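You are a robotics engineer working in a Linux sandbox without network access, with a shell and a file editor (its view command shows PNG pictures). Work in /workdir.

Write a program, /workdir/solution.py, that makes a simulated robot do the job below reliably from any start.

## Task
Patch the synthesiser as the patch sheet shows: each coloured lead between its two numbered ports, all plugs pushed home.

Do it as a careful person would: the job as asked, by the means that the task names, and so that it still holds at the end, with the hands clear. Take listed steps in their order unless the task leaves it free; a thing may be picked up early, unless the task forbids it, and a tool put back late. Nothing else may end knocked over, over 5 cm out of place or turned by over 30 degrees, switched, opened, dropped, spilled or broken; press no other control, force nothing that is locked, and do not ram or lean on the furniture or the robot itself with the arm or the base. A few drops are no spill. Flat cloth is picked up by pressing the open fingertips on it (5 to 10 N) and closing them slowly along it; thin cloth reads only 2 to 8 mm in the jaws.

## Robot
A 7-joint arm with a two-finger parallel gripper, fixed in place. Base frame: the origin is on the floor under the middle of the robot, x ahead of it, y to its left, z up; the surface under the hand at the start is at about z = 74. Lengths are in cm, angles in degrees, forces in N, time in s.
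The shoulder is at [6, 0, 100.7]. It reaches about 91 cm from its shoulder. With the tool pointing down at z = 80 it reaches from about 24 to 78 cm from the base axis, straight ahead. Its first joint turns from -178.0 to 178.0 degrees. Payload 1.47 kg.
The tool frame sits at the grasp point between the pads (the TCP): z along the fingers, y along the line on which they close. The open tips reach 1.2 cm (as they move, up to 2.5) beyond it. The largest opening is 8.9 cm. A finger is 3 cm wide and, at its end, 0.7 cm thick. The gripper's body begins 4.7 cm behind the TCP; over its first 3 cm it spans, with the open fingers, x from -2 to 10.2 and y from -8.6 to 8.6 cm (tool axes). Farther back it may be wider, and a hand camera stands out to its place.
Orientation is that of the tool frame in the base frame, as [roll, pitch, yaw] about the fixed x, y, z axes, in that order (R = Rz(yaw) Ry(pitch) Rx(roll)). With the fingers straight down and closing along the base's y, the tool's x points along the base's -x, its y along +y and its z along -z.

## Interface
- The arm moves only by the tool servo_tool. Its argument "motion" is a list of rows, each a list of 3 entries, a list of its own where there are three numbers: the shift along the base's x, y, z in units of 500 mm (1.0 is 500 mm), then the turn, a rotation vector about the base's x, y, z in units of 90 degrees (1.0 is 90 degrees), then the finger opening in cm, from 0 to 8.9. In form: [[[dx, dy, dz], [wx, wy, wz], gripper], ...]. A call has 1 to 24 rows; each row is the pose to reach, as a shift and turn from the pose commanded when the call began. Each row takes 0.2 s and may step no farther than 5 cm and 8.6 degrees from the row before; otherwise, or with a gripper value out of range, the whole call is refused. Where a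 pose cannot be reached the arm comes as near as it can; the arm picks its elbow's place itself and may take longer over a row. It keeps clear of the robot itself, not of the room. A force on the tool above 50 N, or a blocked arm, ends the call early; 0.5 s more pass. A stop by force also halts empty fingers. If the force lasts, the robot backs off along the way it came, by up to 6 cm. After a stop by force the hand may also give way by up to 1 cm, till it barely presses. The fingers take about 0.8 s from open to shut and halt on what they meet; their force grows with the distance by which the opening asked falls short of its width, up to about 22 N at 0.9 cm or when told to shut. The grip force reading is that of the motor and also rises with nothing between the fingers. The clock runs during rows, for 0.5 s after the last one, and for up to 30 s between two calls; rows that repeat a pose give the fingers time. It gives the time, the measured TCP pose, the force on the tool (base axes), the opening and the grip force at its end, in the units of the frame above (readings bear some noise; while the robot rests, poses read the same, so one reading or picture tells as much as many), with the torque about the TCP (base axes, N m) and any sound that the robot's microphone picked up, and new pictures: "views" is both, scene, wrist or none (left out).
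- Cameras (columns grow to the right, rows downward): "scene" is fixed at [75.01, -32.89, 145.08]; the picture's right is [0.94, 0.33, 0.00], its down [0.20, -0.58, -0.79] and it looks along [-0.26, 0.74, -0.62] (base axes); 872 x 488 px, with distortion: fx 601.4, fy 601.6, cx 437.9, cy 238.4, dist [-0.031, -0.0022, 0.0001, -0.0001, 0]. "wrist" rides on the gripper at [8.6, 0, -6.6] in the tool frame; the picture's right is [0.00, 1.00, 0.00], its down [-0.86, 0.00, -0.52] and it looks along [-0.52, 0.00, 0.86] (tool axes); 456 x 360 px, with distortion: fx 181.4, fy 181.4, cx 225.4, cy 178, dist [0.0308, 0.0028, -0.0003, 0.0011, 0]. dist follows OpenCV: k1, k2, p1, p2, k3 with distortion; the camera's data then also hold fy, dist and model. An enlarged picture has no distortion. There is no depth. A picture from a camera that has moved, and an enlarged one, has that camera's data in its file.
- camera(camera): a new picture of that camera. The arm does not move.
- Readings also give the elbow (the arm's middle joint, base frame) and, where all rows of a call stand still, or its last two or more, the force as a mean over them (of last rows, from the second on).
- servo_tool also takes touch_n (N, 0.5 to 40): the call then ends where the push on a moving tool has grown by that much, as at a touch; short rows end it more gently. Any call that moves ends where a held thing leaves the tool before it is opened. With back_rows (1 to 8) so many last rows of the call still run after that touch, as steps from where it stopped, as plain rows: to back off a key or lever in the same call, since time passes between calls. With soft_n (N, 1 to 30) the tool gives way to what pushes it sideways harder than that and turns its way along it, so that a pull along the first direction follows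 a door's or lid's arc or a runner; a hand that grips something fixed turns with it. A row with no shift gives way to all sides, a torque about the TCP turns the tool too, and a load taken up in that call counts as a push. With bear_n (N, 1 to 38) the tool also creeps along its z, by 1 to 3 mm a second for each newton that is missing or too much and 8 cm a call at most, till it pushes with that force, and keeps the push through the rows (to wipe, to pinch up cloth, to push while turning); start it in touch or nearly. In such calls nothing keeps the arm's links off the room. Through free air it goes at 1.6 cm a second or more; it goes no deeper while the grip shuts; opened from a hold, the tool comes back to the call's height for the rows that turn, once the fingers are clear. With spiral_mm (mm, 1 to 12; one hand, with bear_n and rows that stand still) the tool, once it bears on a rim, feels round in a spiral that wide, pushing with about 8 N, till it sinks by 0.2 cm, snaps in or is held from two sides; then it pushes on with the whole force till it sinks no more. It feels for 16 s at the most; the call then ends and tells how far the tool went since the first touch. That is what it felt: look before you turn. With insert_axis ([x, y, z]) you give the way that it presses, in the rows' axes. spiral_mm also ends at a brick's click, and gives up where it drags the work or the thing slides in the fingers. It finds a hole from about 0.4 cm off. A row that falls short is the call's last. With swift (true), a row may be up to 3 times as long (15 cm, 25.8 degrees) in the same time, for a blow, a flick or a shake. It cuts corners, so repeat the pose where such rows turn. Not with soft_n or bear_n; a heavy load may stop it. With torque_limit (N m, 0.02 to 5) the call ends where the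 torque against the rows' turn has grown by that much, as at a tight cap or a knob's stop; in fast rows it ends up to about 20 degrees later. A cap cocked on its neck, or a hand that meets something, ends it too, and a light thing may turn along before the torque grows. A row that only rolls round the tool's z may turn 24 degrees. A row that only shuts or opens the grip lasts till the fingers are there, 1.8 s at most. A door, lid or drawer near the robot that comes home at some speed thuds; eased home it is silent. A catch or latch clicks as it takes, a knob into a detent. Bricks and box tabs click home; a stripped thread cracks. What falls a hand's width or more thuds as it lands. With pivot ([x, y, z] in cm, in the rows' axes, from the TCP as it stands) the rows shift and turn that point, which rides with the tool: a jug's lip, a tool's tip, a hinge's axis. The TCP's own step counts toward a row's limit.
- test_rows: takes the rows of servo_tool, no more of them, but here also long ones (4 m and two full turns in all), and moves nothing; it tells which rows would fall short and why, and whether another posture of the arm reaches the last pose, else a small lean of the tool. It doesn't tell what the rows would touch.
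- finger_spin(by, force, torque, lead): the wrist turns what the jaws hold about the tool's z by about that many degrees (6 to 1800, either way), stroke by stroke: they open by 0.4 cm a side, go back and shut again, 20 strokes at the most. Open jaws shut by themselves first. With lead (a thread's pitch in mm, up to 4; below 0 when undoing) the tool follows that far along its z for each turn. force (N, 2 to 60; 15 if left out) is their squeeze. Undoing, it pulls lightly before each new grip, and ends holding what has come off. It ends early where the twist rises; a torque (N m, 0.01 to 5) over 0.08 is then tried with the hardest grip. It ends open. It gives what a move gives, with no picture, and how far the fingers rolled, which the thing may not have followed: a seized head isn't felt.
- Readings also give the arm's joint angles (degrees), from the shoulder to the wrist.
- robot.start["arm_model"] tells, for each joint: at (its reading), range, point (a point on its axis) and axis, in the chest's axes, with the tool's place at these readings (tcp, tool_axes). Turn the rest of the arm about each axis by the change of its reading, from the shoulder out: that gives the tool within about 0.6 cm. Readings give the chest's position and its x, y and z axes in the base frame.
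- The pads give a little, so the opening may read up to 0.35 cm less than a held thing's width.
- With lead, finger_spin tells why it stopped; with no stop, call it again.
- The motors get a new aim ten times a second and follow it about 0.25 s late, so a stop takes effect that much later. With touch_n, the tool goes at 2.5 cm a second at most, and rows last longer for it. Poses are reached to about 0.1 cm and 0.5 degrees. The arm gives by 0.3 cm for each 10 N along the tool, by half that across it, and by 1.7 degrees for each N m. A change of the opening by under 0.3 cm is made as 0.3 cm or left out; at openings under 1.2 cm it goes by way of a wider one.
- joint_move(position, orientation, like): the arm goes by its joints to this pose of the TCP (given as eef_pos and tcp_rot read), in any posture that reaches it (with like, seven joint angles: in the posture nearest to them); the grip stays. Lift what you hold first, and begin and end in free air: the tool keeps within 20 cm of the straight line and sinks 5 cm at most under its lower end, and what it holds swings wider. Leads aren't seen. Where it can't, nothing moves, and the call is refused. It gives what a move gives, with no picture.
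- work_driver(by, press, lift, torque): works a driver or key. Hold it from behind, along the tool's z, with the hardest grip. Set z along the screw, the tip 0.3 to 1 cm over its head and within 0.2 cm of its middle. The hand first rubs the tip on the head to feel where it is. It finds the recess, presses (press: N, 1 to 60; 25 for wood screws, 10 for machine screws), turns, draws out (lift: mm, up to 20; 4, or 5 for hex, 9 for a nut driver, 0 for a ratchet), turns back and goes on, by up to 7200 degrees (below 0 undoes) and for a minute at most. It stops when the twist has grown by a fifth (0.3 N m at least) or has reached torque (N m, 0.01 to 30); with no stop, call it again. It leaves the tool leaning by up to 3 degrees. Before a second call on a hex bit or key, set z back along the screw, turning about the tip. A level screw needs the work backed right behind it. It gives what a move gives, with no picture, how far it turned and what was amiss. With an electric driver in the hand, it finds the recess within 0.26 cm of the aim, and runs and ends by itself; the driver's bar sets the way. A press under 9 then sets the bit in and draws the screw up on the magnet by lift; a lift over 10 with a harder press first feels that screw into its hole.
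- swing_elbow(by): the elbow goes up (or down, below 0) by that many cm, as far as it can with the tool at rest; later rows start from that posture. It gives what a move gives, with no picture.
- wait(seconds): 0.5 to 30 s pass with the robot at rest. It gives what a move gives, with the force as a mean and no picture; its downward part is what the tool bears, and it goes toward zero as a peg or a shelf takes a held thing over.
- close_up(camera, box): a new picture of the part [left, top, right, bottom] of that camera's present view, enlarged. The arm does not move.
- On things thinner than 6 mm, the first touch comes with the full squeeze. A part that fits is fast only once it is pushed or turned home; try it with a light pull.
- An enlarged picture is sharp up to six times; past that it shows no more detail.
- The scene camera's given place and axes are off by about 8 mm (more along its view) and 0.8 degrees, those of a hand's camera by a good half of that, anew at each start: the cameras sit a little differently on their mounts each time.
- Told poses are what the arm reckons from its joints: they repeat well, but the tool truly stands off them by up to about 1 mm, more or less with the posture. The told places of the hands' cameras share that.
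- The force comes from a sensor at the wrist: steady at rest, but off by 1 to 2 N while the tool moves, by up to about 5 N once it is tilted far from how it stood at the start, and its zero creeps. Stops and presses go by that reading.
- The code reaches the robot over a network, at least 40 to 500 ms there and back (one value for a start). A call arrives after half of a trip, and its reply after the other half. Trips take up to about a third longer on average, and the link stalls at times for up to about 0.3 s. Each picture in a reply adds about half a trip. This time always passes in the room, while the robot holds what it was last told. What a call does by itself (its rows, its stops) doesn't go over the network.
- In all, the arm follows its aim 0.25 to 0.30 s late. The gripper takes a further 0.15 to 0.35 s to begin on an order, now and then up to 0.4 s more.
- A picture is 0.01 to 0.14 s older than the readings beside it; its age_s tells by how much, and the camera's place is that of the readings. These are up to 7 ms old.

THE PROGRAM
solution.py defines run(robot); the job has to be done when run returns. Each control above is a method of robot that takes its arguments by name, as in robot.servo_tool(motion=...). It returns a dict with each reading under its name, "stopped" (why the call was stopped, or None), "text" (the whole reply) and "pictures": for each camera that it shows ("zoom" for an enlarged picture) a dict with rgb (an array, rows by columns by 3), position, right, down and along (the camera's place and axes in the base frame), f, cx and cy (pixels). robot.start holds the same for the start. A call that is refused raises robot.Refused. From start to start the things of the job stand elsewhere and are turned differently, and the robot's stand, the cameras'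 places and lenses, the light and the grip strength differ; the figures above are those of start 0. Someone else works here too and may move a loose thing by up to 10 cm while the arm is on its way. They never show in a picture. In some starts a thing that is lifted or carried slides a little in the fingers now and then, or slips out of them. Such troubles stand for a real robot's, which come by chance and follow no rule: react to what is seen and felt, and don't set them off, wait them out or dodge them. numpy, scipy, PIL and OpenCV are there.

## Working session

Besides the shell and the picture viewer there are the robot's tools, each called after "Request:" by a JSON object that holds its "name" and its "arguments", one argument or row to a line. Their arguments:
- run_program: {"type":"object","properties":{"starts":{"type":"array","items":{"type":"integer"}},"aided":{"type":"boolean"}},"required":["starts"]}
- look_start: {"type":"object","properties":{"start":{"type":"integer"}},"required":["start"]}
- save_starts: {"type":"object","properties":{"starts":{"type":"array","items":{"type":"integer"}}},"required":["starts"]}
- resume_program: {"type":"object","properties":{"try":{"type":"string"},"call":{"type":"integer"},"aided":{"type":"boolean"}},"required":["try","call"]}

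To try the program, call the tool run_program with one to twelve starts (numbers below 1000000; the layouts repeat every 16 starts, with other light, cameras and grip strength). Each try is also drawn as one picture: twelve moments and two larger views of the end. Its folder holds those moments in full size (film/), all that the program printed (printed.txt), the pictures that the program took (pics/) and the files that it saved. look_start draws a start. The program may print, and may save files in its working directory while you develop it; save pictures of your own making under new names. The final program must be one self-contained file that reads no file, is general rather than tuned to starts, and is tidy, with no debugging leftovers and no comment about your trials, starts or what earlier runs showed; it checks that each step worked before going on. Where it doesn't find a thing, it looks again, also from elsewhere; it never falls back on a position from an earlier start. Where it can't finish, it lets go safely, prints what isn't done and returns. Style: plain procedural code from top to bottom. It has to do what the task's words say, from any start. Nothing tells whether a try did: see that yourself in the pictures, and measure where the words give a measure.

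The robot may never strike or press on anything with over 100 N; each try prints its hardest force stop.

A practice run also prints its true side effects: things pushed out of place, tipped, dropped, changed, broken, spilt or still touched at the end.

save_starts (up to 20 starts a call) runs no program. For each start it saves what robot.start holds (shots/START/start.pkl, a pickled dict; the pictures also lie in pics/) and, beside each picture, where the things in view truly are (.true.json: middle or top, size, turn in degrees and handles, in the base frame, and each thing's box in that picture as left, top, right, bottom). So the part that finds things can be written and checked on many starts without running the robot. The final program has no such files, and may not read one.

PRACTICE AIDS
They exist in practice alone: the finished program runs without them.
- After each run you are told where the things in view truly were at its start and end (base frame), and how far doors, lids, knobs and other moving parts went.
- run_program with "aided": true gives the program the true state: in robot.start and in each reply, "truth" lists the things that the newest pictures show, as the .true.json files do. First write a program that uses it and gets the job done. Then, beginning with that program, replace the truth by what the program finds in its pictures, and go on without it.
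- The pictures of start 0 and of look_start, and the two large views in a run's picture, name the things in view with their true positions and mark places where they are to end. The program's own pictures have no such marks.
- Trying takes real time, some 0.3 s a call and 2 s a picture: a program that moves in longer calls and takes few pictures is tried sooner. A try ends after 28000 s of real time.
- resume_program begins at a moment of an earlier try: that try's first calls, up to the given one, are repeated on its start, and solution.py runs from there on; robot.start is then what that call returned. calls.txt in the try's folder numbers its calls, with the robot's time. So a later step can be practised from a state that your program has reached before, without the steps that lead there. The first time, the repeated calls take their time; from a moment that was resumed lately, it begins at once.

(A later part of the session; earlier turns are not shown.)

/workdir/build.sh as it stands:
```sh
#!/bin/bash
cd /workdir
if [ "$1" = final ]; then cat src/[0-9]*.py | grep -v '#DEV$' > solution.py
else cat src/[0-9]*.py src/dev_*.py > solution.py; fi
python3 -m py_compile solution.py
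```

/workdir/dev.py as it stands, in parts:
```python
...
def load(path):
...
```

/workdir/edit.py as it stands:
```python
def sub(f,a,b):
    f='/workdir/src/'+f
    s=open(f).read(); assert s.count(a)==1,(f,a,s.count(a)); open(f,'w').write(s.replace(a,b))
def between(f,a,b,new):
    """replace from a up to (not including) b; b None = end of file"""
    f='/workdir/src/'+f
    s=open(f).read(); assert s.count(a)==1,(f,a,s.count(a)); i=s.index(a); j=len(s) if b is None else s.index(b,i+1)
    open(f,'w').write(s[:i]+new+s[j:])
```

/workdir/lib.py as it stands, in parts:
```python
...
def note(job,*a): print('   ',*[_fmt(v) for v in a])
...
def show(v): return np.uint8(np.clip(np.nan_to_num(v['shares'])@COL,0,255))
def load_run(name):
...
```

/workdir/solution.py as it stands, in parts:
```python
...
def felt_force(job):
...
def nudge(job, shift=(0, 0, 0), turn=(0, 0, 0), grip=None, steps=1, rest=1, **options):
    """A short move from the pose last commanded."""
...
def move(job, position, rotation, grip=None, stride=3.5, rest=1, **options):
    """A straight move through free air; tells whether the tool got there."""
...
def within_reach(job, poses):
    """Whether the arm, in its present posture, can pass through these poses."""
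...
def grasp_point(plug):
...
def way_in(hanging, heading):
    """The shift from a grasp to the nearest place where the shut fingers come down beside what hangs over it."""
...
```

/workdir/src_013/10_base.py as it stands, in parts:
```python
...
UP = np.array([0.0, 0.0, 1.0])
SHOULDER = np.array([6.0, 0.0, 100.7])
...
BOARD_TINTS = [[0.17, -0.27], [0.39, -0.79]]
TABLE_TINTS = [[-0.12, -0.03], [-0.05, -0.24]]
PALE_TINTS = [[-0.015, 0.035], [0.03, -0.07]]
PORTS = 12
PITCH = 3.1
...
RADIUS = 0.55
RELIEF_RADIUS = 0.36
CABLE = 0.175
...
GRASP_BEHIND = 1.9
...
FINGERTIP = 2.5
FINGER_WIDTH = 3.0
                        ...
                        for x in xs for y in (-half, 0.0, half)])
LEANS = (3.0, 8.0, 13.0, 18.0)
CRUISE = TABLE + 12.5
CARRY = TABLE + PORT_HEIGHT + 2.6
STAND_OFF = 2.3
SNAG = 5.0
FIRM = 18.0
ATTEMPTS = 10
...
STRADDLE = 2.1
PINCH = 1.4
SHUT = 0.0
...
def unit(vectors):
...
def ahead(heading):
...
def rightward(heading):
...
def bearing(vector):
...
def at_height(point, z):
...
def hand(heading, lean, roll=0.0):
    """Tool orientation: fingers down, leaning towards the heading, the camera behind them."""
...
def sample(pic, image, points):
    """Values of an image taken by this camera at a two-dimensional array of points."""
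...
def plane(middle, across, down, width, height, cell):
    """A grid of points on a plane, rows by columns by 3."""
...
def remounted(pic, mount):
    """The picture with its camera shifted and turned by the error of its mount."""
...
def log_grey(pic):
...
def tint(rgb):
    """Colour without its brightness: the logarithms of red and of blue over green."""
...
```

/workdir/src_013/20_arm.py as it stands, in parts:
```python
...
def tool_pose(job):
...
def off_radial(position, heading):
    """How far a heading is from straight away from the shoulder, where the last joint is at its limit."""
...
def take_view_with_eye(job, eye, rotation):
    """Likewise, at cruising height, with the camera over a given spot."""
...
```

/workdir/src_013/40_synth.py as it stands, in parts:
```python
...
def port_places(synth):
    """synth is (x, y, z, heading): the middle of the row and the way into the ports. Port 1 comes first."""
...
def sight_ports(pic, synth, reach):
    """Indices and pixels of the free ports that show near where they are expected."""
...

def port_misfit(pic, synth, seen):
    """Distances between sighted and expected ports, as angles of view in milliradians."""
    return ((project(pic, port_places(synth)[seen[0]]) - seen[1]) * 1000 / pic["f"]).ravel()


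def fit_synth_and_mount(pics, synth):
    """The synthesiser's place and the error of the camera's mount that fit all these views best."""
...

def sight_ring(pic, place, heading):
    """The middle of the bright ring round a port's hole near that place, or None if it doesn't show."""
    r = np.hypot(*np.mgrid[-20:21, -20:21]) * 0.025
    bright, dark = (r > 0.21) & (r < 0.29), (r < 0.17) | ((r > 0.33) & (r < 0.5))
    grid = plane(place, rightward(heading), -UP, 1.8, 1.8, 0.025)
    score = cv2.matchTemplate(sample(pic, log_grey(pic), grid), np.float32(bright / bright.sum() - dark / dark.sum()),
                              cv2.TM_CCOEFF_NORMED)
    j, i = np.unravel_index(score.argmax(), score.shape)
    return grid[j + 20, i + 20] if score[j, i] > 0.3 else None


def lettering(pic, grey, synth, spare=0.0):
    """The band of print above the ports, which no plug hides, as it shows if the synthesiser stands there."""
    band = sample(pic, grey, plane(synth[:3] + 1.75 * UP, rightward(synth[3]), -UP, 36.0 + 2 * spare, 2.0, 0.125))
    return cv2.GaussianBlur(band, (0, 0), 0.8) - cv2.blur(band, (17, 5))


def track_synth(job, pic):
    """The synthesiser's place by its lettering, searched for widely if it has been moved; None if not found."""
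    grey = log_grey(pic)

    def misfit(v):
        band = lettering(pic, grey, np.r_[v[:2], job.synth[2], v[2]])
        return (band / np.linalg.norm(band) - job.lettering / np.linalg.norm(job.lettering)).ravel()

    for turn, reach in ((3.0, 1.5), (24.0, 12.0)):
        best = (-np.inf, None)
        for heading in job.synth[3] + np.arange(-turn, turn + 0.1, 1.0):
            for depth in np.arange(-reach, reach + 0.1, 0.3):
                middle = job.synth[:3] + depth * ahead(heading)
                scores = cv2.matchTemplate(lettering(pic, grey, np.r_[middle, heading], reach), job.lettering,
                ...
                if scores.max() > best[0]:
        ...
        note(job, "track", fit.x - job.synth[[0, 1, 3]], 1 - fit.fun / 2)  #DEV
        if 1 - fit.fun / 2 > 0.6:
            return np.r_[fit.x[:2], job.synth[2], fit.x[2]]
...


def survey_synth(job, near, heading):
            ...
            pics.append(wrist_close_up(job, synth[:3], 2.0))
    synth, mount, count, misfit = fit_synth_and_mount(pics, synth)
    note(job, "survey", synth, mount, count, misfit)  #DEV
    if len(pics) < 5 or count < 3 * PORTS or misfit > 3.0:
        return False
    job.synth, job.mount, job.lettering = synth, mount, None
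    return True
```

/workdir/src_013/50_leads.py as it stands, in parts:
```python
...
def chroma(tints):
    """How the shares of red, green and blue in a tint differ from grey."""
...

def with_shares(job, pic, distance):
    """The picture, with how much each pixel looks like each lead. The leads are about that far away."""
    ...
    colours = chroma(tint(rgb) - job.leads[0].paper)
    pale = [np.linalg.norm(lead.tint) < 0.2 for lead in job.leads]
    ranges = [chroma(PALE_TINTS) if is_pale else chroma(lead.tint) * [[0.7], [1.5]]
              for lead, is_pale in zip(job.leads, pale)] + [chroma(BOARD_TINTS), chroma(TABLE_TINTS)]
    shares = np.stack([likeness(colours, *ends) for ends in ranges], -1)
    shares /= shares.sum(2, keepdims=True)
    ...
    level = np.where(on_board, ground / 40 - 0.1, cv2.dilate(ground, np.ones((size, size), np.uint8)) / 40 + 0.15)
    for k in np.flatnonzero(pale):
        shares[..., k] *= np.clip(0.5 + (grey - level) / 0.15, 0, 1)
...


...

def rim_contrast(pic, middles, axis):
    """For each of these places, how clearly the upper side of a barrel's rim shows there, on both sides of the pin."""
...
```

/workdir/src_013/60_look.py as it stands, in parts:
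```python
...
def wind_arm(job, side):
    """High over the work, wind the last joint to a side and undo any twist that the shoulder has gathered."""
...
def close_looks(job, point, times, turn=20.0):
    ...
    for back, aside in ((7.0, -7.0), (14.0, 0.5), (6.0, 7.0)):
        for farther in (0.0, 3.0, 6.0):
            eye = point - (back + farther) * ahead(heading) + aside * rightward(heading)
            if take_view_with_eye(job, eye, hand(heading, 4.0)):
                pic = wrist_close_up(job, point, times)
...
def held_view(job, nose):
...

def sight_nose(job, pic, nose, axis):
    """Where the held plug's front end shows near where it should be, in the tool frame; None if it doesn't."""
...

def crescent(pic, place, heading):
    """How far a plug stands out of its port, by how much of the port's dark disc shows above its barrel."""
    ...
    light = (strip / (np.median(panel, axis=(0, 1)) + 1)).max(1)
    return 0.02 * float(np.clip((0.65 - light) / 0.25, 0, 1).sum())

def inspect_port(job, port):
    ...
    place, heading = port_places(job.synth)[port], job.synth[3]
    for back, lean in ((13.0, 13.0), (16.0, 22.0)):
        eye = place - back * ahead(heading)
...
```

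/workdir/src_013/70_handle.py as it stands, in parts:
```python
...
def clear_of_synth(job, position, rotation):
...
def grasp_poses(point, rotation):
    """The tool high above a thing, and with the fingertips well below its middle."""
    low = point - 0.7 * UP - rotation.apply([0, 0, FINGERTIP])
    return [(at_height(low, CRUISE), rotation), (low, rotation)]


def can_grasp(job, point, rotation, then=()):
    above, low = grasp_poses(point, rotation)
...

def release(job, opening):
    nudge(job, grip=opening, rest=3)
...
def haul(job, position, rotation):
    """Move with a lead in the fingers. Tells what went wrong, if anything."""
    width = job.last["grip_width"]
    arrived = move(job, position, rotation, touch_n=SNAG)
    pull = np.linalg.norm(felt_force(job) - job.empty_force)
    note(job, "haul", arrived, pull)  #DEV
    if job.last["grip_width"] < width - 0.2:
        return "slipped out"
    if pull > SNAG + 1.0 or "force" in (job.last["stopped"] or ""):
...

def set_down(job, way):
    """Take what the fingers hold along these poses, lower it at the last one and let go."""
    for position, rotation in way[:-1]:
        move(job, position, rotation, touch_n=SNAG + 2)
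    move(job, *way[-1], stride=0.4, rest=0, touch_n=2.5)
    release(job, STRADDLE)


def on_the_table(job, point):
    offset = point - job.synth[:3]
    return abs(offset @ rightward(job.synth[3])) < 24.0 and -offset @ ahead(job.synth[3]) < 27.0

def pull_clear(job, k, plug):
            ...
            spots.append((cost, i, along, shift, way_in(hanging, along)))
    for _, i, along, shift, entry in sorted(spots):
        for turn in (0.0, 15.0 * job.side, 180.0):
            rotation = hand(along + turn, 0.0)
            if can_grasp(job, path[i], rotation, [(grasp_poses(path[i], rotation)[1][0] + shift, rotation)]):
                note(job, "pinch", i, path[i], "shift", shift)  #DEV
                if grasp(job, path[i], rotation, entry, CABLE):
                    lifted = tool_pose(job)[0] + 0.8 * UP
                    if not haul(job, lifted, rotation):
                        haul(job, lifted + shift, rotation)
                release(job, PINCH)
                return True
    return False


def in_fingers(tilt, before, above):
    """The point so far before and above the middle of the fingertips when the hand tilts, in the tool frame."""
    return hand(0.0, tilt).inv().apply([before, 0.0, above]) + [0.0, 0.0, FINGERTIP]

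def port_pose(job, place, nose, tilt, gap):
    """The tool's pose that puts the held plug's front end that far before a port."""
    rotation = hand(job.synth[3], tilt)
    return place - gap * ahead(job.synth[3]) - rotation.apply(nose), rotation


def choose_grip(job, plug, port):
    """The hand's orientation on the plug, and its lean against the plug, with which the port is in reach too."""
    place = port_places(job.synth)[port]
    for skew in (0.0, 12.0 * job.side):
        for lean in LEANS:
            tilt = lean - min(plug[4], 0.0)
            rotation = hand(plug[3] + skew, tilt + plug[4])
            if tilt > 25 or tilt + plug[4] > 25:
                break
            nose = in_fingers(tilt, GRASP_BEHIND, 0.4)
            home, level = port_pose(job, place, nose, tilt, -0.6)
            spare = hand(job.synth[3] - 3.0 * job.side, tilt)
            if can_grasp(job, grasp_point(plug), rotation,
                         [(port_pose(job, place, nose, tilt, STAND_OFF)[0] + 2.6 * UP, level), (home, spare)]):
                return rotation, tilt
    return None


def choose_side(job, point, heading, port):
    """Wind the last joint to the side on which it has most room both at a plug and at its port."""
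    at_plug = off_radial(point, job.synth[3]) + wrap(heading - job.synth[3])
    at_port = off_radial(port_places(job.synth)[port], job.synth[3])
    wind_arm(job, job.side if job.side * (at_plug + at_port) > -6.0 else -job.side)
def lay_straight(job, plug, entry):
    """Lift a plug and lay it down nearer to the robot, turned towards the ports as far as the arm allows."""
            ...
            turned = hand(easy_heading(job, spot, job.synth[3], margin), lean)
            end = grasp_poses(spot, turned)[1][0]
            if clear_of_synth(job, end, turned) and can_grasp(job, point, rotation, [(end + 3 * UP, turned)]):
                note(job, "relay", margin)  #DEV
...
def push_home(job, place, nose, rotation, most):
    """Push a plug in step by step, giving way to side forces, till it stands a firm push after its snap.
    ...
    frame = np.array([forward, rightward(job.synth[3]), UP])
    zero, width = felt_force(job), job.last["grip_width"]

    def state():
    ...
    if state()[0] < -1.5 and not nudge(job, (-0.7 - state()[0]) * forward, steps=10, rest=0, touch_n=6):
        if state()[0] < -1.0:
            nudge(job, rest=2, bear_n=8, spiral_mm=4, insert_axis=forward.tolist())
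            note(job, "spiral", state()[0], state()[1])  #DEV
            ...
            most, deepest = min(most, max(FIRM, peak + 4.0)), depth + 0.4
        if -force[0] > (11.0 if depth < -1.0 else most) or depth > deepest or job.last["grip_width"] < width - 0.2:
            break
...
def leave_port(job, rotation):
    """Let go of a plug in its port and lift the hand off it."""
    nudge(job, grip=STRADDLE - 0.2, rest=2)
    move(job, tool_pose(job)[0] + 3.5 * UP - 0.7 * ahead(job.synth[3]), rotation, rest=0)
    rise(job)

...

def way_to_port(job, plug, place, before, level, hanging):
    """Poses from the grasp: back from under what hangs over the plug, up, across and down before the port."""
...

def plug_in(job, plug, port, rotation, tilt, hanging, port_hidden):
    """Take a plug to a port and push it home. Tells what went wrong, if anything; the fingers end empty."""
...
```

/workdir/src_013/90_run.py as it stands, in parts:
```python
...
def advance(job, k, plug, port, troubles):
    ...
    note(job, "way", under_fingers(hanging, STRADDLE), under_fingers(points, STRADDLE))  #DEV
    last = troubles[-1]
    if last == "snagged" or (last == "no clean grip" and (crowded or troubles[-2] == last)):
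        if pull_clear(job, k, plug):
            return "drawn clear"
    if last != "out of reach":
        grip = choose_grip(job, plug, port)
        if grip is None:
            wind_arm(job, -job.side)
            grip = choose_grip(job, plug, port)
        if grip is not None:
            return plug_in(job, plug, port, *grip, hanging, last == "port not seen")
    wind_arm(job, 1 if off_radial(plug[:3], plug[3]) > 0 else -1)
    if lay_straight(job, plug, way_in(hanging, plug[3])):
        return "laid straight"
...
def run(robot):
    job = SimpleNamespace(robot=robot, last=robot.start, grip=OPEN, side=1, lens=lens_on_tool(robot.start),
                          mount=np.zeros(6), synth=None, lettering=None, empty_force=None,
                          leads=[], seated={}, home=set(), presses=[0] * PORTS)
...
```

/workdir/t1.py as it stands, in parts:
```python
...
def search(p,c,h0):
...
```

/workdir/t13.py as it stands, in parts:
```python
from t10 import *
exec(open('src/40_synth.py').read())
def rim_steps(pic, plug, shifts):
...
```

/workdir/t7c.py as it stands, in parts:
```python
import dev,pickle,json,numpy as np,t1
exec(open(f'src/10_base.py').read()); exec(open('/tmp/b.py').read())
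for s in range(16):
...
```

```bash
cd /workdir && cat > t35.py <<'E'
from lib import *
D=[d for d in pickle.load(open('held.pkl','rb')) if d['second']]
def ring(pic,place,heading,r0,r1,r2,r3,keep):
    y,x=np.mgrid[-20:21,-20:21]*0.025; r=np.hypot(x,y)
    bright,dark=(r>r0)&(r<r1),(r<r2)|((r>r3)&(r<0.5))
    use=(y<keep)&(r<0.5)
    grid=plane(place,rightward(heading),-UP,1.8,1.8,0.025)
    T=np.float32(bright/bright.sum()-dark/dark.sum())
    if keep<0.5:
        n=int(20+keep/0.025); score=cv2.matchTemplate(sample(pic,log_grey(pic),grid)[:73-41+n],T[:n],cv2.TM_CCOEFF_NORMED)
    else: score=cv2.matchTemplate(sample(pic,log_grey(pic),grid),T,cv2.TM_CCOEFF_NORMED)
    j,i=np.unravel_index(score.argmax(),score.shape)
    return score[j,i],grid[j+20,i+20]-place
for args in ((0.21,0.29,0.17,0.33,1),(0.21,0.29,0.17,0.33,0.2),(0.23,0.31,0.19,0.35,0.2),(0.21,0.29,0.17,0.33,0.1)):
    R=[ring(d['p'],d['place'],d['heading'],*args) for d in D]
    s=np.array([r[0] for r in R]); o=np.argsort(s)
    N=np.array([ring(d['p'],d['place']+1.4*UP,d['heading'],*args)[0] for d in D])
    print(args,'med %.2f'%np.median(s),[(D[k]['run'][-2:],D[k]['i'],'%.2f'%s[k],'%.2f'%np.linalg.norm(R[k][1])) for k in o[:6]],'neg',np.sort(N)[-4:], 'maxoff',np.sort([np.linalg.norm(r[1]) for r in R])[-4:])
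E
python3 t35.py
```

```text
(0.21, 0.29, 0.17, 0.33, 1) med 0.49 [('30', 77, '0.21', '0.33'), ('47', 16, '0.26', '0.03'), ('10', 30, '0.33', '0.06'), ('47', 22, '0.35', '0.00'), ('21', 117, '0.36', '0.12'), ('33', 76, '0.36', '0.00')] neg [0.23 0.23 0.24 0.25] maxoff [0.2  0.22 0.23 0.33]
(0.21, 0.29, 0.17, 0.33, 0.2) med 0.54 [('30', 77, '0.30', '0.39'), ('47', 22, '0.38', '0.03'), ('47', 16, '0.38', '0.03'), ('27', 68, '0.39', '0.07'), ('21', 66, '0.40', '0.10'), ('21', 30, '0.40', '0.12')] neg [0.3  0.31 0.31 0.35] maxoff [0.2  0.2  0.2  0.39]
(0.23, 0.31, 0.19, 0.35, 0.2) med 0.58 [('30', 77, '0.29', '0.41'), ('27', 68, '0.41', '0.07'), ('20', 63, '0.43', '0.08'), ('21', 66, '0.44', '0.10'), ('21', 30, '0.45', '0.12'), ('20', 28, '0.45', '0.10')] neg [0.28 0.29 0.3  0.34] maxoff [0.2  0.2  0.2  0.41]
(0.21, 0.29, 0.17, 0.33, 0.1) med 0.54 [('30', 77, '0.27', '0.41'), ('20', 63, '0.40', '0.08'), ('47', 22, '0.40', '0.03'), ('47', 16, '0.41', '0.05'), ('22', 42, '0.42', '0.04'), ('25', 16, '0.42', '0.06')] neg [0.32 0.33 0.34 0.36] maxoff [0.22 0.23 0.23 0.41]
```

```bash
cd /workdir && cat > t36.py <<'E'
from lib import *
import os,re
out=[]
for run in sorted(os.listdir('runs')):
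    if not run.startswith(('010','013')): continue
    txt=open(f'runs/{run}/out.txt').read()
    syn=np.array(eval(re.search(r'survey (\[.*?\])',txt)[1]))
    b=np.array(eval(re.search(r'board (\[.*?\])',txt)[1])); bh=float(re.search(r'board \[.*?\] (\S+)',txt)[1])
    pp=port_places(syn); r=lambda p:np.linalg.norm((p-SHOULDER)[:2])
    tl=[float(x) for x in re.findall(r' grip \S+ \S+ \[.*\] (\S+)',txt)]
    tr=np.array([eval(x) for x in re.findall(r' track (\[.*?\])',txt)]).sum(0)
    out.append((int(run.split('start')[1])%16,'syn',syn[[0,1,3]],'r2 %.0f r12 %.0f'%(r(pp[1]),r(pp[11])),'off %.0f %.0f'%(off_radial(pp[1],syn[3]),off_radial(pp[11],syn[3])),'board',b[:2],'%.0f'%r(b),bh,'maxtilt',max(tl),'shove',tr))
for o in sorted(out,key=lambda o:o[0]): print(*o)
E
python3 t36.py
```

```text
0 syn [62.67 38.17 45.15] r2 67 r12 74 off -1 24 board [52.38 24.62] 53 42.0 maxtilt 3.35 shove [-0.03 -0.06  0.04]
1 syn [59.73 28.4  43.29] r2 59 r12 67 off 2 30 board [50.38 10.62] 46 48.0 maxtilt 7.6 shove [0.24 0.07 0.61]
2 syn [58.75 36.31 44.82] r2 63 r12 69 off -2 24 board [49.38 22.62] 49 48.0 maxtilt 14.66 shove [ 0.02 -0.02  0.  ]
3 syn [21.71 60.71 88.96] r2 61 r12 69 off 1 27 board [28.38 37.62] 44 90.0 maxtilt 9.8 shove [ 0.06 -0.04  0.02]
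4 syn [50.25 35.9  35.33] r2 60 r12 58 off -17 13 board [42.38 19.62] 41 42.0 maxtilt 3.75 shove [ 2.42  1.69 -0.81]
5 syn [58.79 25.06 50.98] r2 54 r12 68 off 12 39 board [52.38  9.62] 47 48.0 maxtilt 6.21 shove [ 1.59  2.09 -0.45]
6 syn [60.74 41.09 36.98] r2 70 r12 71 off -11 14 board [51.38 25.62] 52 48.0 maxtilt 8.83 shove [1.15 0.56 2.3 ]
7 syn [62.53 31.49 43.5 ] r2 63 r12 71 off 2 28 board [51.38 10.62] 47 48.0 maxtilt 16.78 shove [1.96 1.19 3.78]
8 syn [ 52.22 -20.    11.48] r2 44 r12 62 off 20 48 board [ 33.38 -24.38] 37 0.0 maxtilt 3.26 shove [-0.02 -0.04  0.02]
9 syn [59.94 35.4  60.3 ] r2 59 r12 74 off 15 39 board [50.38 15.62] 47 48.0 maxtilt 18.36 shove [1.03 1.65 0.9 ]
10 syn [ 67.83  18.84 -36.18] r2 76 r12 52 off -59 -42 board [51.38 29.62] 54 -48.0 maxtilt 13.0 shove [-0.02 -0.03 -0.01]
11 syn [60.59 27.88 31.67] r2 62 r12 65 off -8 20 board [51.38 12.62] 47 48.0 maxtilt 4.8 shove [ 1.77  1.64 -4.44]
12 syn [58.7  34.68 43.38] r2 62 r12 68 off -3 24 board [51.38 18.62] 49 48.0 maxtilt 7.04 shove [0.75 0.64 0.48]
13 syn [57.49 32.38 51.29] r2 58 r12 68 off 6 33 board [48.38 14.62] 45 48.0 maxtilt 10.16 shove [-0.   -0.03  0.03]
14 syn [64.3  27.19 37.12] r2 63 r12 70 off -0 26 board [50.38 17.62] 48 42.0 maxtilt 7.05 shove [0.21 0.03 0.58]
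15 syn [49.48 50.36  1.36] r2 77 r12 55 off -55 -36 board [34.38 46.62] 55 3.0 maxtilt 18.0 shove [ 0.53 -0.25  1.39]
```

```bash
cd /workdir && python3 - <<'E'
from edit import *
# numbering
sub('40_synth.py','''def port_misfit(pic, synth, seen):''','''def number_ports(pics, synth):
    """The row shifted by whole ports to where the most of them show; None if another shift does as well."""
    shifted = [synth + np.r_[k * PITCH * rightward(synth[3]), 0.0] for k in range(-2, 3)]
    counts = [sum(len(sight_ports(pic, place, 0.4)[0]) for pic in pics) for place in shifted]
    return shifted[np.argmax(counts)] if counts.count(max(counts)) == 1 else None


def port_misfit(pic, synth, seen):''')
sub('40_synth.py','''    synth, mount, count, misfit = fit_synth_and_mount(pics, synth)
    note(job, "survey", synth, mount, count, misfit)  #DEV
    if len(pics) < 5 or count < 3 * PORTS or misfit > 3.0:
        return False
''','''    synth, mount = fit_synth_and_mount(pics, synth)[:2]
    note(job, "survey0", synth)  #DEV
    synth = number_ports([remounted(pic, mount) for pic in pics], synth)
    if synth is None or len(pics) < 5:
        return False
    synth, mount, count, misfit = fit_synth_and_mount(pics, synth)
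    note(job, "survey", synth, mount, count, misfit)  #DEV
    if count < 3 * PORTS or misfit > 3.0:
        return False
''')
sub('40_synth.py','''    for turn, reach in ((3.0, 1.5), (24.0, 12.0)):''','''    for turn, reach, enough in ((3.0, 1.5, 0.82), (24.0, 12.0, 0.6)):''')
sub('40_synth.py','''        if 1 - fit.fun / 2 > 0.6:''','''        if 1 - fit.fun / 2 > enough:''')
between('40_synth.py','def sight_ring','def lettering','''def sight_ring(pic, place, heading):
    """The middle of the bright ring round a port's hole near that place, by its upper part; None if it doesn't show."""
    r = np.hypot(*np.mgrid[-20:8, -20:21]) * 0.025
    bright, dark = (r > 0.23) & (r < 0.31), (r < 0.19) | ((r > 0.35) & (r < 0.5))
    grid = plane(place, rightward(heading), -UP, 1.8, 1.8, 0.025)[:-13]
    score = cv2.matchTemplate(sample(pic, log_grey(pic), grid), np.float32(bright / bright.sum() - dark / dark.sum()),
                              cv2.TM_CCOEFF_NORMED)
    j, i = np.unravel_index(score.argmax(), score.shape)
    return grid[j + 20, i + 20] if score[j, i] > 0.35 else None


''')
# overview
sub('60_look.py','''                continue
            job.lettering = lettering(pic, log_grey(pic), synth)
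''','''                continue
            synth = number_ports([pic], synth)
            if synth is None:
                continue
            job.lettering = lettering(pic, log_grey(pic), synth)
''')
sub('60_look.py','''        for farther in (0.0, 3.0, 6.0):
            eye = point - (back + farther) * ahead(heading) + aside * rightward(heading)
            if take_view_with_eye(job, eye, hand(heading, 4.0)):''','''        for farther, lean in ((0.0, 4.0), (1.5, 12.0), (3.0, 18.0), (6.0, 24.0)):
            eye = point - (back + farther) * ahead(heading) + aside * rightward(heading)
            if take_view_with_eye(job, eye, hand(heading, lean)):''')
between('60_look.py','def sight_nose','def crescent','''def sight_nose(job, pic, k, nose, axis):
    """Where the held plug's front end shows near where it should be, in the tool frame; None if it doesn't.

    One view can't tell higher from farther ahead: a small shift is mostly the one, a large shift the other."""
    here, turned = tool_pose(job)
    across = np.array([0.0, 1.0, 0.0])
    shifts, asides = np.mgrid[-0.6:1.31:0.02, -0.24:0.25:0.03].reshape(2, -1, 1)
    contrast = rim_contrast(pic, job.leads[k], here + turned.apply(nose + shifts * axis + asides * across),
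                            turned.apply(axis), turned.apply(across))
    best = np.argmax(contrast / (1 + (shifts[:, 0] / 0.7) ** 2))
    shift = shifts[best, 0]
    note(job, "nose", nose, shift, contrast[best], asides[best, 0])  #DEV
    if contrast[best] < 0.12 or not -0.45 < shift < 1.15:
        return None
    higher = shift * np.clip((0.7 - shift) / 0.3, 0, 1)
    return nose + asides[best] * across + (shift - 0.75 * higher) * axis + 0.67 * higher * np.cross(across, axis)


''')
sub('60_look.py','np.clip((0.65 - light) / 0.25, 0, 1)','np.clip((0.5 - light) / 0.2, 0, 1)')
sub('60_look.py','((13.0, 13.0), (16.0, 22.0))','((13.0, 13.0), (16.0, 22.0), (19.0, 28.0))')
between('50_leads.py','def rim_contrast',None,'''def rim_contrast(pic, lead, middles, axis, right):
    """For each of these places, how clearly the lead's colour ends there in a barrel's rim, on both sides of the pin."""
    angle = np.radians(np.r_[-55:-22:4, 23:56:4])[:, None]
    rims = middles[:, None] + (RADIUS - 0.02) * (np.sin(angle) * right + np.cos(angle) * np.cross(right, axis))
    logs = np.log(cv2.GaussianBlur(pic["rgb"].astype(np.float32), (0, 0), 0.8) + 8)
    steps = sample(pic, logs, rims - 0.06 * axis) - sample(pic, logs, rims + 0.06 * axis)
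    colour = np.ones(3) if is_pale(lead) else np.insert(lead.tint, 1, 0.0) - lead.tint.sum() / 3
    return (steps @ unit(colour)).reshape(len(middles), 2, -1).mean(2).min(1)


''')
sub('50_leads.py','''def with_shares(job, pic, distance):''','''def is_pale(lead):
    return np.linalg.norm(lead.tint) < 0.2


def with_shares(job, pic, distance):''')
sub('50_leads.py','''    pale = [np.linalg.norm(lead.tint) < 0.2 for lead in job.leads]
    ranges = [chroma(PALE_TINTS) if is_pale else chroma(lead.tint) * [[0.7], [1.5]]
              for lead, is_pale in zip(job.leads, pale)] + [chroma(BOARD_TINTS), chroma(TABLE_TINTS)]
''','''    ranges = [chroma(PALE_TINTS) if is_pale(lead) else chroma(lead.tint) * [[0.7], [1.5]] for lead in job.leads]
    ranges += [chroma(BOARD_TINTS), chroma(TABLE_TINTS)]
''')
sub('50_leads.py','''    for k in np.flatnonzero(pale):''','''    for k in np.flatnonzero([is_pale(lead) for lead in job.leads]):''')
E
python3 - <<'E'
import numpy as np
from scipy.spatial.transform import Rotation
import sys; sys.path.insert(0,'/workdir')
import os; os.chdir('/workdir')
from lib import *
R=hand(0,10); print(R.apply([0,1,0]),rightward(0), np.cross(R.apply([0,1,0]),ahead(0)))
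print(hand(0,10,12).apply([0,0,1]))
E
```

```text
[0. 1. 0.] [ 0. -1.  0.] [ 0.  0. -1.]
[ 0.17  0.2  -0.96]
```

```bash
cd /workdir && cat > t37.py <<'E'
from lib import *
import os,re
X=[]
for run in sorted(os.listdir('runs')):
    if not run.startswith(('010','013')): continue
    L=open(f'runs/{run}/out.txt').read().split('\n')
    syn=np.array(eval(re.search(r'survey (\[.*?\])','\n'.join(L))[1]))
    for n,l in enumerate(L):
        m=re.search(r' refit (\[.*\])',l)
        if not m: continue
        q=re.search(r'nose (\[.*\]) (\S+) (\S+) (\S+)',L[n-1]); nose=np.array(eval(q[1])); sh=float(q[2]); asd=float(q[4])
        ring=np.array(eval(m[1])); poses=[]; sp=False; snap=None
        for l2 in L[n+1:]:
            if ' == ' in l2: break
            if ' spiral ' in l2: sp=True
            p=re.search(r'#\d+ (\[.*?\]) (\[.*?\]) (\[.*?\])',l2)
            if p:
                pos,rot,f=(np.array(eval(p[k])) for k in (1,2,3))
                poses.append(pos+Rotation.from_euler('xyz',rot,degrees=True).apply(nose))
                if 'snap' in l2 and snap is None: snap=(poses[-1],f)
        if snap is None: continue
        d=snap[0]-poses[0]
        X.append((int(run.split('start')[1]),sh,asd,ring[2],d[2],d@rightward(syn[3]),sp,snap[1][2],nose[2]))
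X=np.array(X,float); print(len(X))
for s in np.unique(X[:,0]):
    Y=X[X[:,0]==s]; print(int(s),'shift %.2f ring %.2f dz %.2f dr %.2f sp %d/%d'%(Y[:,1].mean(),Y[:,3].mean(),Y[:,4].mean(),Y[:,5].mean(),Y[:,6].sum(),len(Y)))
A=np.c_[np.ones(len(X)),X[:,1],X[:,3]]
c=np.linalg.lstsq(A,X[:,4],rcond=None)[0]; print('dz ~ 1,shift,ring',c,'sd',X[:,4].std(),(X[:,4]-A@c).std())
A=np.c_[np.ones(len(X)),X[:,2]]
c=np.linalg.lstsq(A,X[:,5],rcond=None)[0]; print('dr ~ 1,aside',c,'sd',X[:,5].std(),(X[:,5]-A@c).std())
for lo,hi in ((-1,-0.15),(-0.15,-0.05),(-0.05,0.05),(0.05,0.15),(0.15,0.25),(0.25,1)):
    Y=X[(X[:,1]>=lo)&(X[:,1]<hi)]; print(lo,hi,len(Y),'dz %.2f sd %.2f sp %.2f'%(Y[:,4].mean(),Y[:,4].std(),Y[:,6].mean()))
E
python3 t37.py
```

```text
155
0 shift 0.14 ring 0.17 dz -0.23 dr -0.02 sp 1/10
3 shift 0.11 ring 0.07 dz -0.12 dr 0.03 sp 1/10
8 shift -0.01 ring 0.09 dz -0.02 dr 0.01 sp 4/10
10 shift 0.01 ring -0.03 dz -0.02 dr 0.01 sp 6/10
18 shift 0.07 ring 0.06 dz -0.12 dr 0.00 sp 2/10
20 shift -0.02 ring -0.00 dz 0.03 dr 0.03 sp 4/10
21 shift 0.11 ring 0.11 dz -0.16 dr -0.03 sp 0/10
22 shift 0.06 ring -0.02 dz -0.10 dr -0.01 sp 1/10
23 shift 0.03 ring 0.02 dz -0.05 dr -0.02 sp 3/10
25 shift 0.00 ring 0.06 dz -0.03 dr 0.02 sp 2/9
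27 shift -0.03 ring -0.02 dz 0.01 dr 0.01 sp 3/9
28 shift 0.11 ring 0.08 dz -0.17 dr -0.02 sp 1/10
29 shift 0.06 ring 0.08 dz -0.12 dr 0.01 sp 0/10
30 shift 0.07 ring 0.04 dz -0.11 dr -0.02 sp 1/8
33 shift 0.01 ring 0.01 dz -0.02 dr -0.02 sp 2/10
47 shift -0.01 ring 0.01 dz 0.01 dr -0.03 sp 2/9
dz ~ 1,shift,ring [-0.01 -0.99 -0.5 ] sd 0.1321491409203728 0.0699095235627191
dr ~ 1,aside [-0.    0.03] sd 0.047368575726363306 0.04729620350459897
-1 -0.15 0 dz nan sd nan sp nan
-0.15 -0.05 27 dz 0.07 sd 0.07 sp 0.59
-0.05 0.05 52 dz -0.03 sd 0.08 sp 0.17
0.05 0.15 51 dz -0.12 sd 0.09 sp 0.08
0.15 0.25 21 dz -0.25 sd 0.07 sp 0.10
0.25 1 4 dz -0.33 sd 0.13 sp 0.50/workdir/t37.py:32: RuntimeWarning: Mean of empty slice.
  Y=X[(X[:,1]>=lo)&(X[:,1]<hi)]; print(lo,hi,len(Y),'dz %.2f sd %.2f sp %.2f'%(Y[:,4].mean(),Y[:,4].std(),Y[:,6].mean()))
numpy/_core/_methods.py:144: RuntimeWarning: invalid value encountered in scalar divide
  ret = ret.dtype.type(ret / rcount)
numpy/_core/_methods.py:222: RuntimeWarning: Degrees of freedom <= 0 for slice
  ret = _var(a, axis=axis, dtype=dtype, out=out, ddof=ddof,
numpy/_core/_methods.py:180: RuntimeWarning: invalid value encountered in divide
  arrmean = um.true_divide(arrmean, div, out=arrmean,
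numpy/_core/_methods.py:214: RuntimeWarning: invalid value encountered in scalar divide
  ret = ret.dtype.type(ret / rcount)
```

```bash
cd /workdir && cat >> t37.py <<'E'
print()
for lo,hi in ((-1,-0.3),(-0.3,-0.2),(-0.2,-0.12),(-0.12,-0.06),(-0.06,0),(0,0.06),(0.06,0.12),(0.12,1)):
    Y=X[(X[:,4]>=lo)&(X[:,4]<hi)]; print(lo,hi,len(Y),'sp %.2f'%(Y[:,6].mean()),'fz %.1f'%Y[:,7].mean())
A=np.c_[np.ones(len(X)),X[:,1],X[:,3],X[:,8]-2.3,X[:,7]]
c=np.linalg.lstsq(A,X[:,4],rcond=None)[0]; print('dz ~ 1,shift,ring,nosez,fz',c,(X[:,4]-A@c).std())
E
python3 t37.py 2>/dev/null | tail -9
```

```text
-1 -0.3 5 sp 0.60 fz 0.4
-0.3 -0.2 22 sp 0.05 fz 0.2
-0.2 -0.12 31 sp 0.03 fz 0.2
-0.12 -0.06 18 sp 0.06 fz -0.1
-0.06 0 36 sp 0.06 fz -0.1
0 0.06 18 sp 0.28 fz 0.1
0.06 0.12 14 sp 0.64 fz 0.1
0.12 1 11 sp 1.00 fz -0.3
dz ~ 1,shift,ring,nosez,fz [-0.01 -0.94 -0.52 -0.11 -0.  ] 0.06811341051397483
```

```bash
cd /workdir && python3 - <<'E'
from edit import *
between('60_look.py','def sight_nose','def crescent','''def sight_nose(job, pic, k, nose, axis):
    """Where the held plug's front end shows near where it should be, in the tool frame; None if it doesn't.

    One view can't tell higher from farther ahead, so only a little of a shift is put down to height."""
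    here, turned = tool_pose(job)
    right = np.array([0.0, -1.0, 0.0])
    shifts, asides = np.mgrid[-0.6:1.31:0.02, -0.24:0.25:0.03].reshape(2, -1, 1)
    contrast = rim_contrast(pic, job.leads[k], here + turned.apply(nose + shifts * axis + asides * right),
                            turned.apply(axis), turned.apply(right))
    best = np.argmax(contrast / (1 + (shifts[:, 0] / 0.7) ** 2))
    shift = shifts[best, 0]
    note(job, "nose", nose, shift, contrast[best], asides[best, 0])  #DEV
    if contrast[best] < 0.12 or not -0.45 < shift < 1.15:
        return None
    higher = np.clip(0.3 * shift, -0.07, 0.07)
    return nose + asides[best] * right + (shift - 1.2 * higher) * axis + higher * np.cross(right, axis)


''')
between('70_handle.py','def can_grasp','def release','''def can_grasp(job, point, rotation, entry, then):
    """Whether a thing can be taken from the entry with reach to spare, and the hand can go on through these poses."""
    above, low = grasp_poses(point, rotation)
    spare = 1.5 * ahead(bearing(point - SHOULDER))
    poses = [(position, rotation) for position in (above + entry + spare, low + spare, low + 4 * UP)]
    return clear_of_synth(job, low + 0.3 * UP, rotation) and within_reach(job, poses + then)


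def grasp(job, point, rotation, entry, radius, slack=0.13):
    """Bring the shut fingers in from the entry just over a round thing, open them, go down and take it.

    Tells whether they hold something of that size."""
    above, low = grasp_poses(point, rotation)
    slant = abs(rotation.apply([1.0, 0.0, 0.0])[2])
    over = low + (0.7 + radius + 0.25 + 0.6 * slant) * UP
    if not (move(job, above + entry, rotation, SHUT, rest=0) and move(job, low + entry + 6.0 * UP, rotation)):
        return False
    job.empty_force = felt_force(job)
    if not move(job, over + entry, rotation, touch_n=3):
        if tool_pose(job)[0][2] > over[2] + 0.5:
            return False
        over = at_height(over, tool_pose(job)[0][2] + 0.2)
    if entry.any() and not move(job, over, rotation, touch_n=3):
        return False
    nudge(job, grip=2 * radius + 1.0, rest=1)
    touched = not nudge(job, low - tool_pose(job)[0], steps=13, rest=0, touch_n=3)
    nudge(job, 0.08 * UP * (touched and radius > CABLE))
    depth = 0.7 + low[2] - tool_pose(job)[0][2] + slant * FINGER_WIDTH / 2
    note(job, "depth", depth, "entry", entry)  #DEV
    if depth < 0.15 - 2 * (RADIUS - radius):
        return False
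    nudge(job, grip=SHUT, rest=3)
    job.held = job.last["grip_width"]
    note(job, "width", job.held)  #DEV
    return abs(job.held - 2 * radius) < slack


def slipped(job):
    return job.last["grip_width"] < job.held - 0.2


''')
sub('70_handle.py','''    """The tool high above a thing, and with the fingertips well below its middle."""
    low = point - 0.7 * UP - rotation.apply([0, 0, FINGERTIP])
    return [(at_height(low, CRUISE), rotation), (low, rotation)]
''','''    """The tool's place high above a thing, and with the fingertips well below its middle."""
    low = point - 0.7 * UP - rotation.apply([0, 0, FINGERTIP])
    return at_height(low, CRUISE), low
''')
sub('70_handle.py','''    width = job.last["grip_width"]
    arrived = move''','''    arrived = move''')
sub('70_handle.py','''    if job.last["grip_width"] < width - 0.2:
        return "slipped out"''','''    if slipped(job):
        return "slipped out"''')
between('70_handle.py','    for _, i, along, shift, entry in sorted(spots):','def in_fingers','''    for _, i, along, shift, entry in sorted(spots):
        for turn, lean in ((0.0, 0.0), (15.0 * job.side, 0.0), (180.0, 0.0), (0.0, 10.0), (0.0, 18.0)):
            rotation = hand(along + turn, lean)
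            if can_grasp(job, path[i], rotation, entry, [(grasp_poses(path[i], rotation)[1] + shift, rotation)]):
                note(job, "pinch", i, path[i], "shift", shift)  #DEV
                trouble = "no clean grip"
                if grasp(job, path[i], rotation, entry, CABLE):
                    lifted = tool_pose(job)[0] + 0.8 * UP
                    trouble = haul(job, lifted, rotation) or haul(job, lifted + shift, rotation)
                note(job, "pinched", trouble)  #DEV
                release(job, PINCH)
                return True
    return False


''')
sub('70_handle.py','''                trouble = "no clean grip"
                if grasp(job, path[i], rotation, entry, CABLE):
                    lifted = tool_pose(job)[0] + 0.8 * UP
                    trouble = haul(job, lifted, rotation) or haul(job, lifted + shift, rotation)
                note(job, "pinched", trouble)  #DEV
''','''                if grasp(job, path[i], rotation, entry, CABLE):
                    lifted = tool_pose(job)[0] + 0.8 * UP
                    if not haul(job, lifted, rotation):
                        haul(job, lifted + shift, rotation)
''')
between('70_handle.py','def port_pose','def choose_side','''def port_pose(job, place, nose, tilt, gap):
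    """The tool's pose that puts the held plug's front end that far before a port.

    At a far port the hand rolls about the plug, so that the wrist stays nearer to the shoulder."""
    far = np.clip(np.linalg.norm((place - SHOULDER)[:2]) - 70.0, 0.0, 8.0)
    rotation = hand(job.synth[3], tilt, -2.0 * far * np.sin(np.radians(off_radial(place, job.synth[3]))))
    return place - gap * ahead(job.synth[3]) - rotation.apply(nose), rotation


def choose_grip(job, plug, entry, port):
    """The hand's orientation on the plug, and its lean against the plug, with which the port is in reach too."""
    place = port_places(job.synth)[port]
    for skew in (0.0, 12.0 * job.side):
        for lean in LEANS:
            tilt = lean - min(plug[4], 0.0)
            rotation = hand(plug[3] + skew, tilt + plug[4])
            if tilt > 25 or tilt + plug[4] > 25:
                break
            nose = in_fingers(tilt, GRASP_BEHIND, 0.4)
            home, level = port_pose(job, place, nose, tilt, -1.0)
            spare = Rotation.from_euler("z", -3.0 * job.side, degrees=True) * level
            if can_grasp(job, grasp_point(plug), rotation, entry,
                         [(port_pose(job, place, nose, tilt, STAND_OFF)[0] + 2.6 * UP, level), (home, spare)]):
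                return rotation, tilt
    return None


''')
sub('70_handle.py','''            end = grasp_poses(spot, turned)[1][0]
            if clear_of_synth(job, end, turned) and can_grasp(job, point, rotation, [(end + 3 * UP, turned)]):''','''            end = grasp_poses(spot, turned)[1]
            if clear_of_synth(job, end, turned) and can_grasp(job, point, rotation, entry, [(end + 3 * UP, turned)]):''')
sub('70_handle.py','''    zero, width = felt_force(job), job.last["grip_width"]
''','''    zero = felt_force(job)
''')
sub('70_handle.py','''        if state()[0] < -1.0:
''','''        if state()[0] < -1.0 and not slipped(job):
''')
sub('70_handle.py','''or depth > deepest or job.last["grip_width"] < width - 0.2:''','''or depth > deepest or slipped(job):''')
sub('70_handle.py','''    move(job, tool_pose(job)[0] + 3.5 * UP - 0.7 * ahead(job.synth[3]), rotation, rest=0)
''','''    move(job, tool_pose(job)[0] - rotation.apply([0.0, 0.0, 3.5]) - 0.4 * ahead(job.synth[3]), rotation, rest=0)
''')
between('70_handle.py','''    for lean in LEANS:
        rotation = hand(job.synth[3], lean)
        nose = in_fingers(lean, behind, 0.7)''','def way_to_port','''    for lean in LEANS:
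        nose = in_fingers(lean, behind, 0.7)
        home, rotation = port_pose(job, place, nose, lean, -0.5)
        if can_grasp(job, point, rotation, np.zeros(3), [(home, rotation)]):
            if grasp(job, point, rotation, np.zeros(3), RELIEF_RADIUS, slack=0.45):
                push_home(job, place, nose, rotation, 27.0)
            leave_port(job, rotation)
            return


''')
between('70_handle.py','def plug_in',None,'''def plug_in(job, k, plug, port, rotation, tilt, hanging, port_hidden):
    """Take a plug to a port and push it home. Tells what went wrong, if anything; the fingers end empty."""
    held = grasp(job, grasp_point(plug), rotation, way_in(hanging, plug[3]), RADIUS)
    here, turned = tool_pose(job)
    axis = hand(0.0, tilt).inv().apply(ahead(0.0))
    aimed = turned.inv().apply(grasp_point(plug) - here) * [1, 0, 1] + GRASP_BEHIND * axis
    note(job, "grip", job.last["grip_width"], here[2], aimed, tilt)  #DEV
    nose = sight_nose(job, held_view(job, aimed), k, aimed, axis) if held else None
    if nose is None:
        release(job, STRADDLE)
        return "no clean grip"
    place = port_places(job.synth)[port]
    before, level = port_pose(job, place, nose, tilt, STAND_OFF)
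    way = way_to_port(job, plug, place, before, level, hanging)
    for leg in range(1, len(way)):
        if trouble := haul(job, *way[leg]):
            set_down(job, way[leg - 1::-1])
            return trouble
    nudge(job)
    pic = held_view(job, nose)
    nose, ring = sight_nose(job, pic, k, aimed, axis), sight_ring(pic, place, job.synth[3])
    note(job, "refit", None if ring is None else ring - place)  #DEV
    if nose is None or (ring is None and not port_hidden):
        set_down(job, way[-2::-1])
        return "slid in the fingers" if nose is None else "port not seen"
    place = place + (0.0 if ring is None else (ring - place) * [1.0, 1.0, 0.5]) + AIM_ABOVE * UP
    move(job, *port_pose(job, place, nose, tilt, STAND_OFF - 0.4), rest=2)
    if slipped(job) or not push_home(job, place, nose, level, 25.0):
        set_down(job, way[::-1])
        return "missed the port"
    leave_port(job, level)
    return None


''')
between('70_handle.py','def set_down','def on_the_table','''def set_down(job, way):
    """Take what the fingers still hold along these poses, lower it at the last one and let go."""
    for position, rotation in way[:-1]:
        if not slipped(job):
            move(job, position, rotation, touch_n=SNAG + 2)
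    if not slipped(job):
        move(job, *way[-1], stride=0.4, rest=0, touch_n=2.5)
    release(job, STRADDLE)


''')
sub('10_base.py','''STAND_OFF = 2.3
''','''STAND_OFF = 2.3
AIM_ABOVE = 0.2
''')
sub('10_base.py','LEANS = (3.0, 8.0, 13.0, 18.0)','LEANS = (3.0, 8.0, 13.0, 18.0, 22.0)')
sub('90_run.py','''    if last != "out of reach":
        grip = choose_grip(job, plug, port)
        if grip is None:
            wind_arm(job, -job.side)
            grip = choose_grip(job, plug, port)
        if grip is not None:
            return plug_in(job, plug, port, *grip, hanging, last == "port not seen")
    wind_arm(job, 1 if off_radial(plug[:3], plug[3]) > 0 else -1)
    if lay_straight(job, plug, way_in(hanging, plug[3])):''','''    if last != "out of reach":
        grip = choose_grip(job, plug, entry, port)
        if grip is None:
            wind_arm(job, -job.side)
            grip = choose_grip(job, plug, entry, port)
        if grip is not None:
            return plug_in(job, k, plug, port, *grip, hanging, last == "port not seen")
    wind_arm(job, 1 if off_radial(plug[:3], plug[3]) > 0 else -1)
    if lay_straight(job, plug, entry):''')
sub('90_run.py','''    last = troubles[-1]
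''','''    entry, last = way_in(hanging, plug[3]), troubles[-1]
''')
sub('90_run.py','lettering=None, empty_force=None,','lettering=None, empty_force=None, held=0.0,')
E
grep -n "grasp_poses\|can_grasp\|\.held" src/*.py | cut -c1-150; ./build.sh; python3 -c "import ast;ast.parse(open('solution.py').read())"; awk 'length>120' solution.py | grep -v "#DEV" | cut -c1-140
```

```text
src/70_handle.py:10:def grasp_poses(point, rotation):
src/70_handle.py:16:def can_grasp(job, point, rotation, entry, then):
src/70_handle.py:18:    above, low = grasp_poses(point, rotation)
src/70_handle.py:28:    above, low = grasp_poses(point, rotation)
src/70_handle.py:48:    job.held = job.last["grip_width"]
src/70_handle.py:49:    note(job, "width", job.held)  #DEV
src/70_handle.py:50:    return abs(job.held - 2 * radius) < slack
src/70_handle.py:54:    return job.last["grip_width"] < job.held - 0.2
src/70_handle.py:107:            if can_grasp(job, path[i], rotation, entry, [(grasp_poses(path[i], rotation)[1] + shift, rotation)]):
src/70_handle.py:144:            if can_grasp(job, grasp_point(plug), rotation, entry,
src/70_handle.py:165:            end = grasp_poses(spot, turned)[1]
src/70_handle.py:166:            if clear_of_synth(job, end, turned) and can_grasp(job, point, rotation, entry, [(end + 3 * UP, turned)]):
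src/70_handle.py:229:        if can_grasp(job, point, rotation, np.zeros(3), [(home, rotation)]):
    """For each of these places, how clearly the lead's colour ends there in a barrel's rim, on both sides of the pin."""
        s += " err " + _fmt(np.array([d @ ahead(p[3]), d @ rightward(p[3]), d[2], (p[3] - t["yaw"]) % 180 - 90, t["tilt"]]))
        "clock", "eef_pos", "tcp_rot", "force", "mean force", "torque", "grip_width", "grasp_force", "joint angles", "elbow",
    note(job, "   .", "#%d" % job.robot.calls, np.array(r["eef_pos"]), np.array(r["tcp_rot"]), np.array(r["force"]), r["grip_width"], "j", n
    _STASH.append(dict(kw, what=what, views=ids, clock=job.last["clock"], synth=job.synth.copy(), seated=dict(job.seated)))
        _pickle.dump(dict(pics=_PICS, stash=_STASH, leads=job and job.leads, lens=job and job.lens, lettering=job and job.lettering), open("
```

```bash
cd /workdir && python3 - <<'E'
from edit import *
sub('50_leads.py',"For each of these places, how clearly the lead's colour ends there in a barrel's rim, on both sides of the pin.","For each of these places, how clearly the lead's colour ends there in a rim, on both sides of the pin.")
E
./build.sh; cat > t38.py <<'E'
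from lib import *
job,P,S=load_run('013_start30')
io=[i for i,e in enumerate(P) if e['by']=='overview'][0]
pics=[remounted(e['pic'],P[io]['mount']) for e in P[:io] if e['by']=='survey_synth']
t=time.time(); print(P[io]['synth'],number_ports(pics,P[io]['synth']),time.time()-t)
for d in pickle.load(open('held.pkl','rb'))[:6]:
    job.last=dict(eef_pos=d['here'],tcp_rot=d['turned'].as_euler('xyz',degrees=True)); job.leads=[d['lead']]
    print(sight_nose(job,d['p'],0,d['nose'],d['axis'])-d['nose'],d['sh'],d['second'] and sight_ring(d['p'],d['place'],d['heading'])-d['place'])
E
python3 t38.py
```

```text
[64.3  27.19 77.64 37.12] [62.43 29.66 77.64 37.12] 2.7621052265167236
    nose [-1.94, 0.0, 2.21] 0.00 0.53 0.15
[ 0.   -0.15  0.  ] 0.02 False
    nose [-1.94, 0.0, 2.21] 0.02 1.94 0.15
[-0.01 -0.15 -0.01] 0.02 [-0.02  0.02  0.15]
    nose [-1.9, 0.0, 2.23] 0.10 0.73 0.15
[-0.07 -0.15 -0.03] 0.1 False
    nose [-1.9, 0.0, 2.23] 0.10 1.81 0.15
[-0.07 -0.15 -0.03] 0.12 [0.   0.   0.12]
    nose [-1.87, 0.0, 2.31] 0.10 0.29 0.15
[-0.07 -0.15 -0.03] 0.1 False
    nose [-1.87, 0.0, 2.31] 0.14 0.35 0.15
[-0.09 -0.15 -0.04] 0.12 [-0.02  0.02  0.1 ]
```

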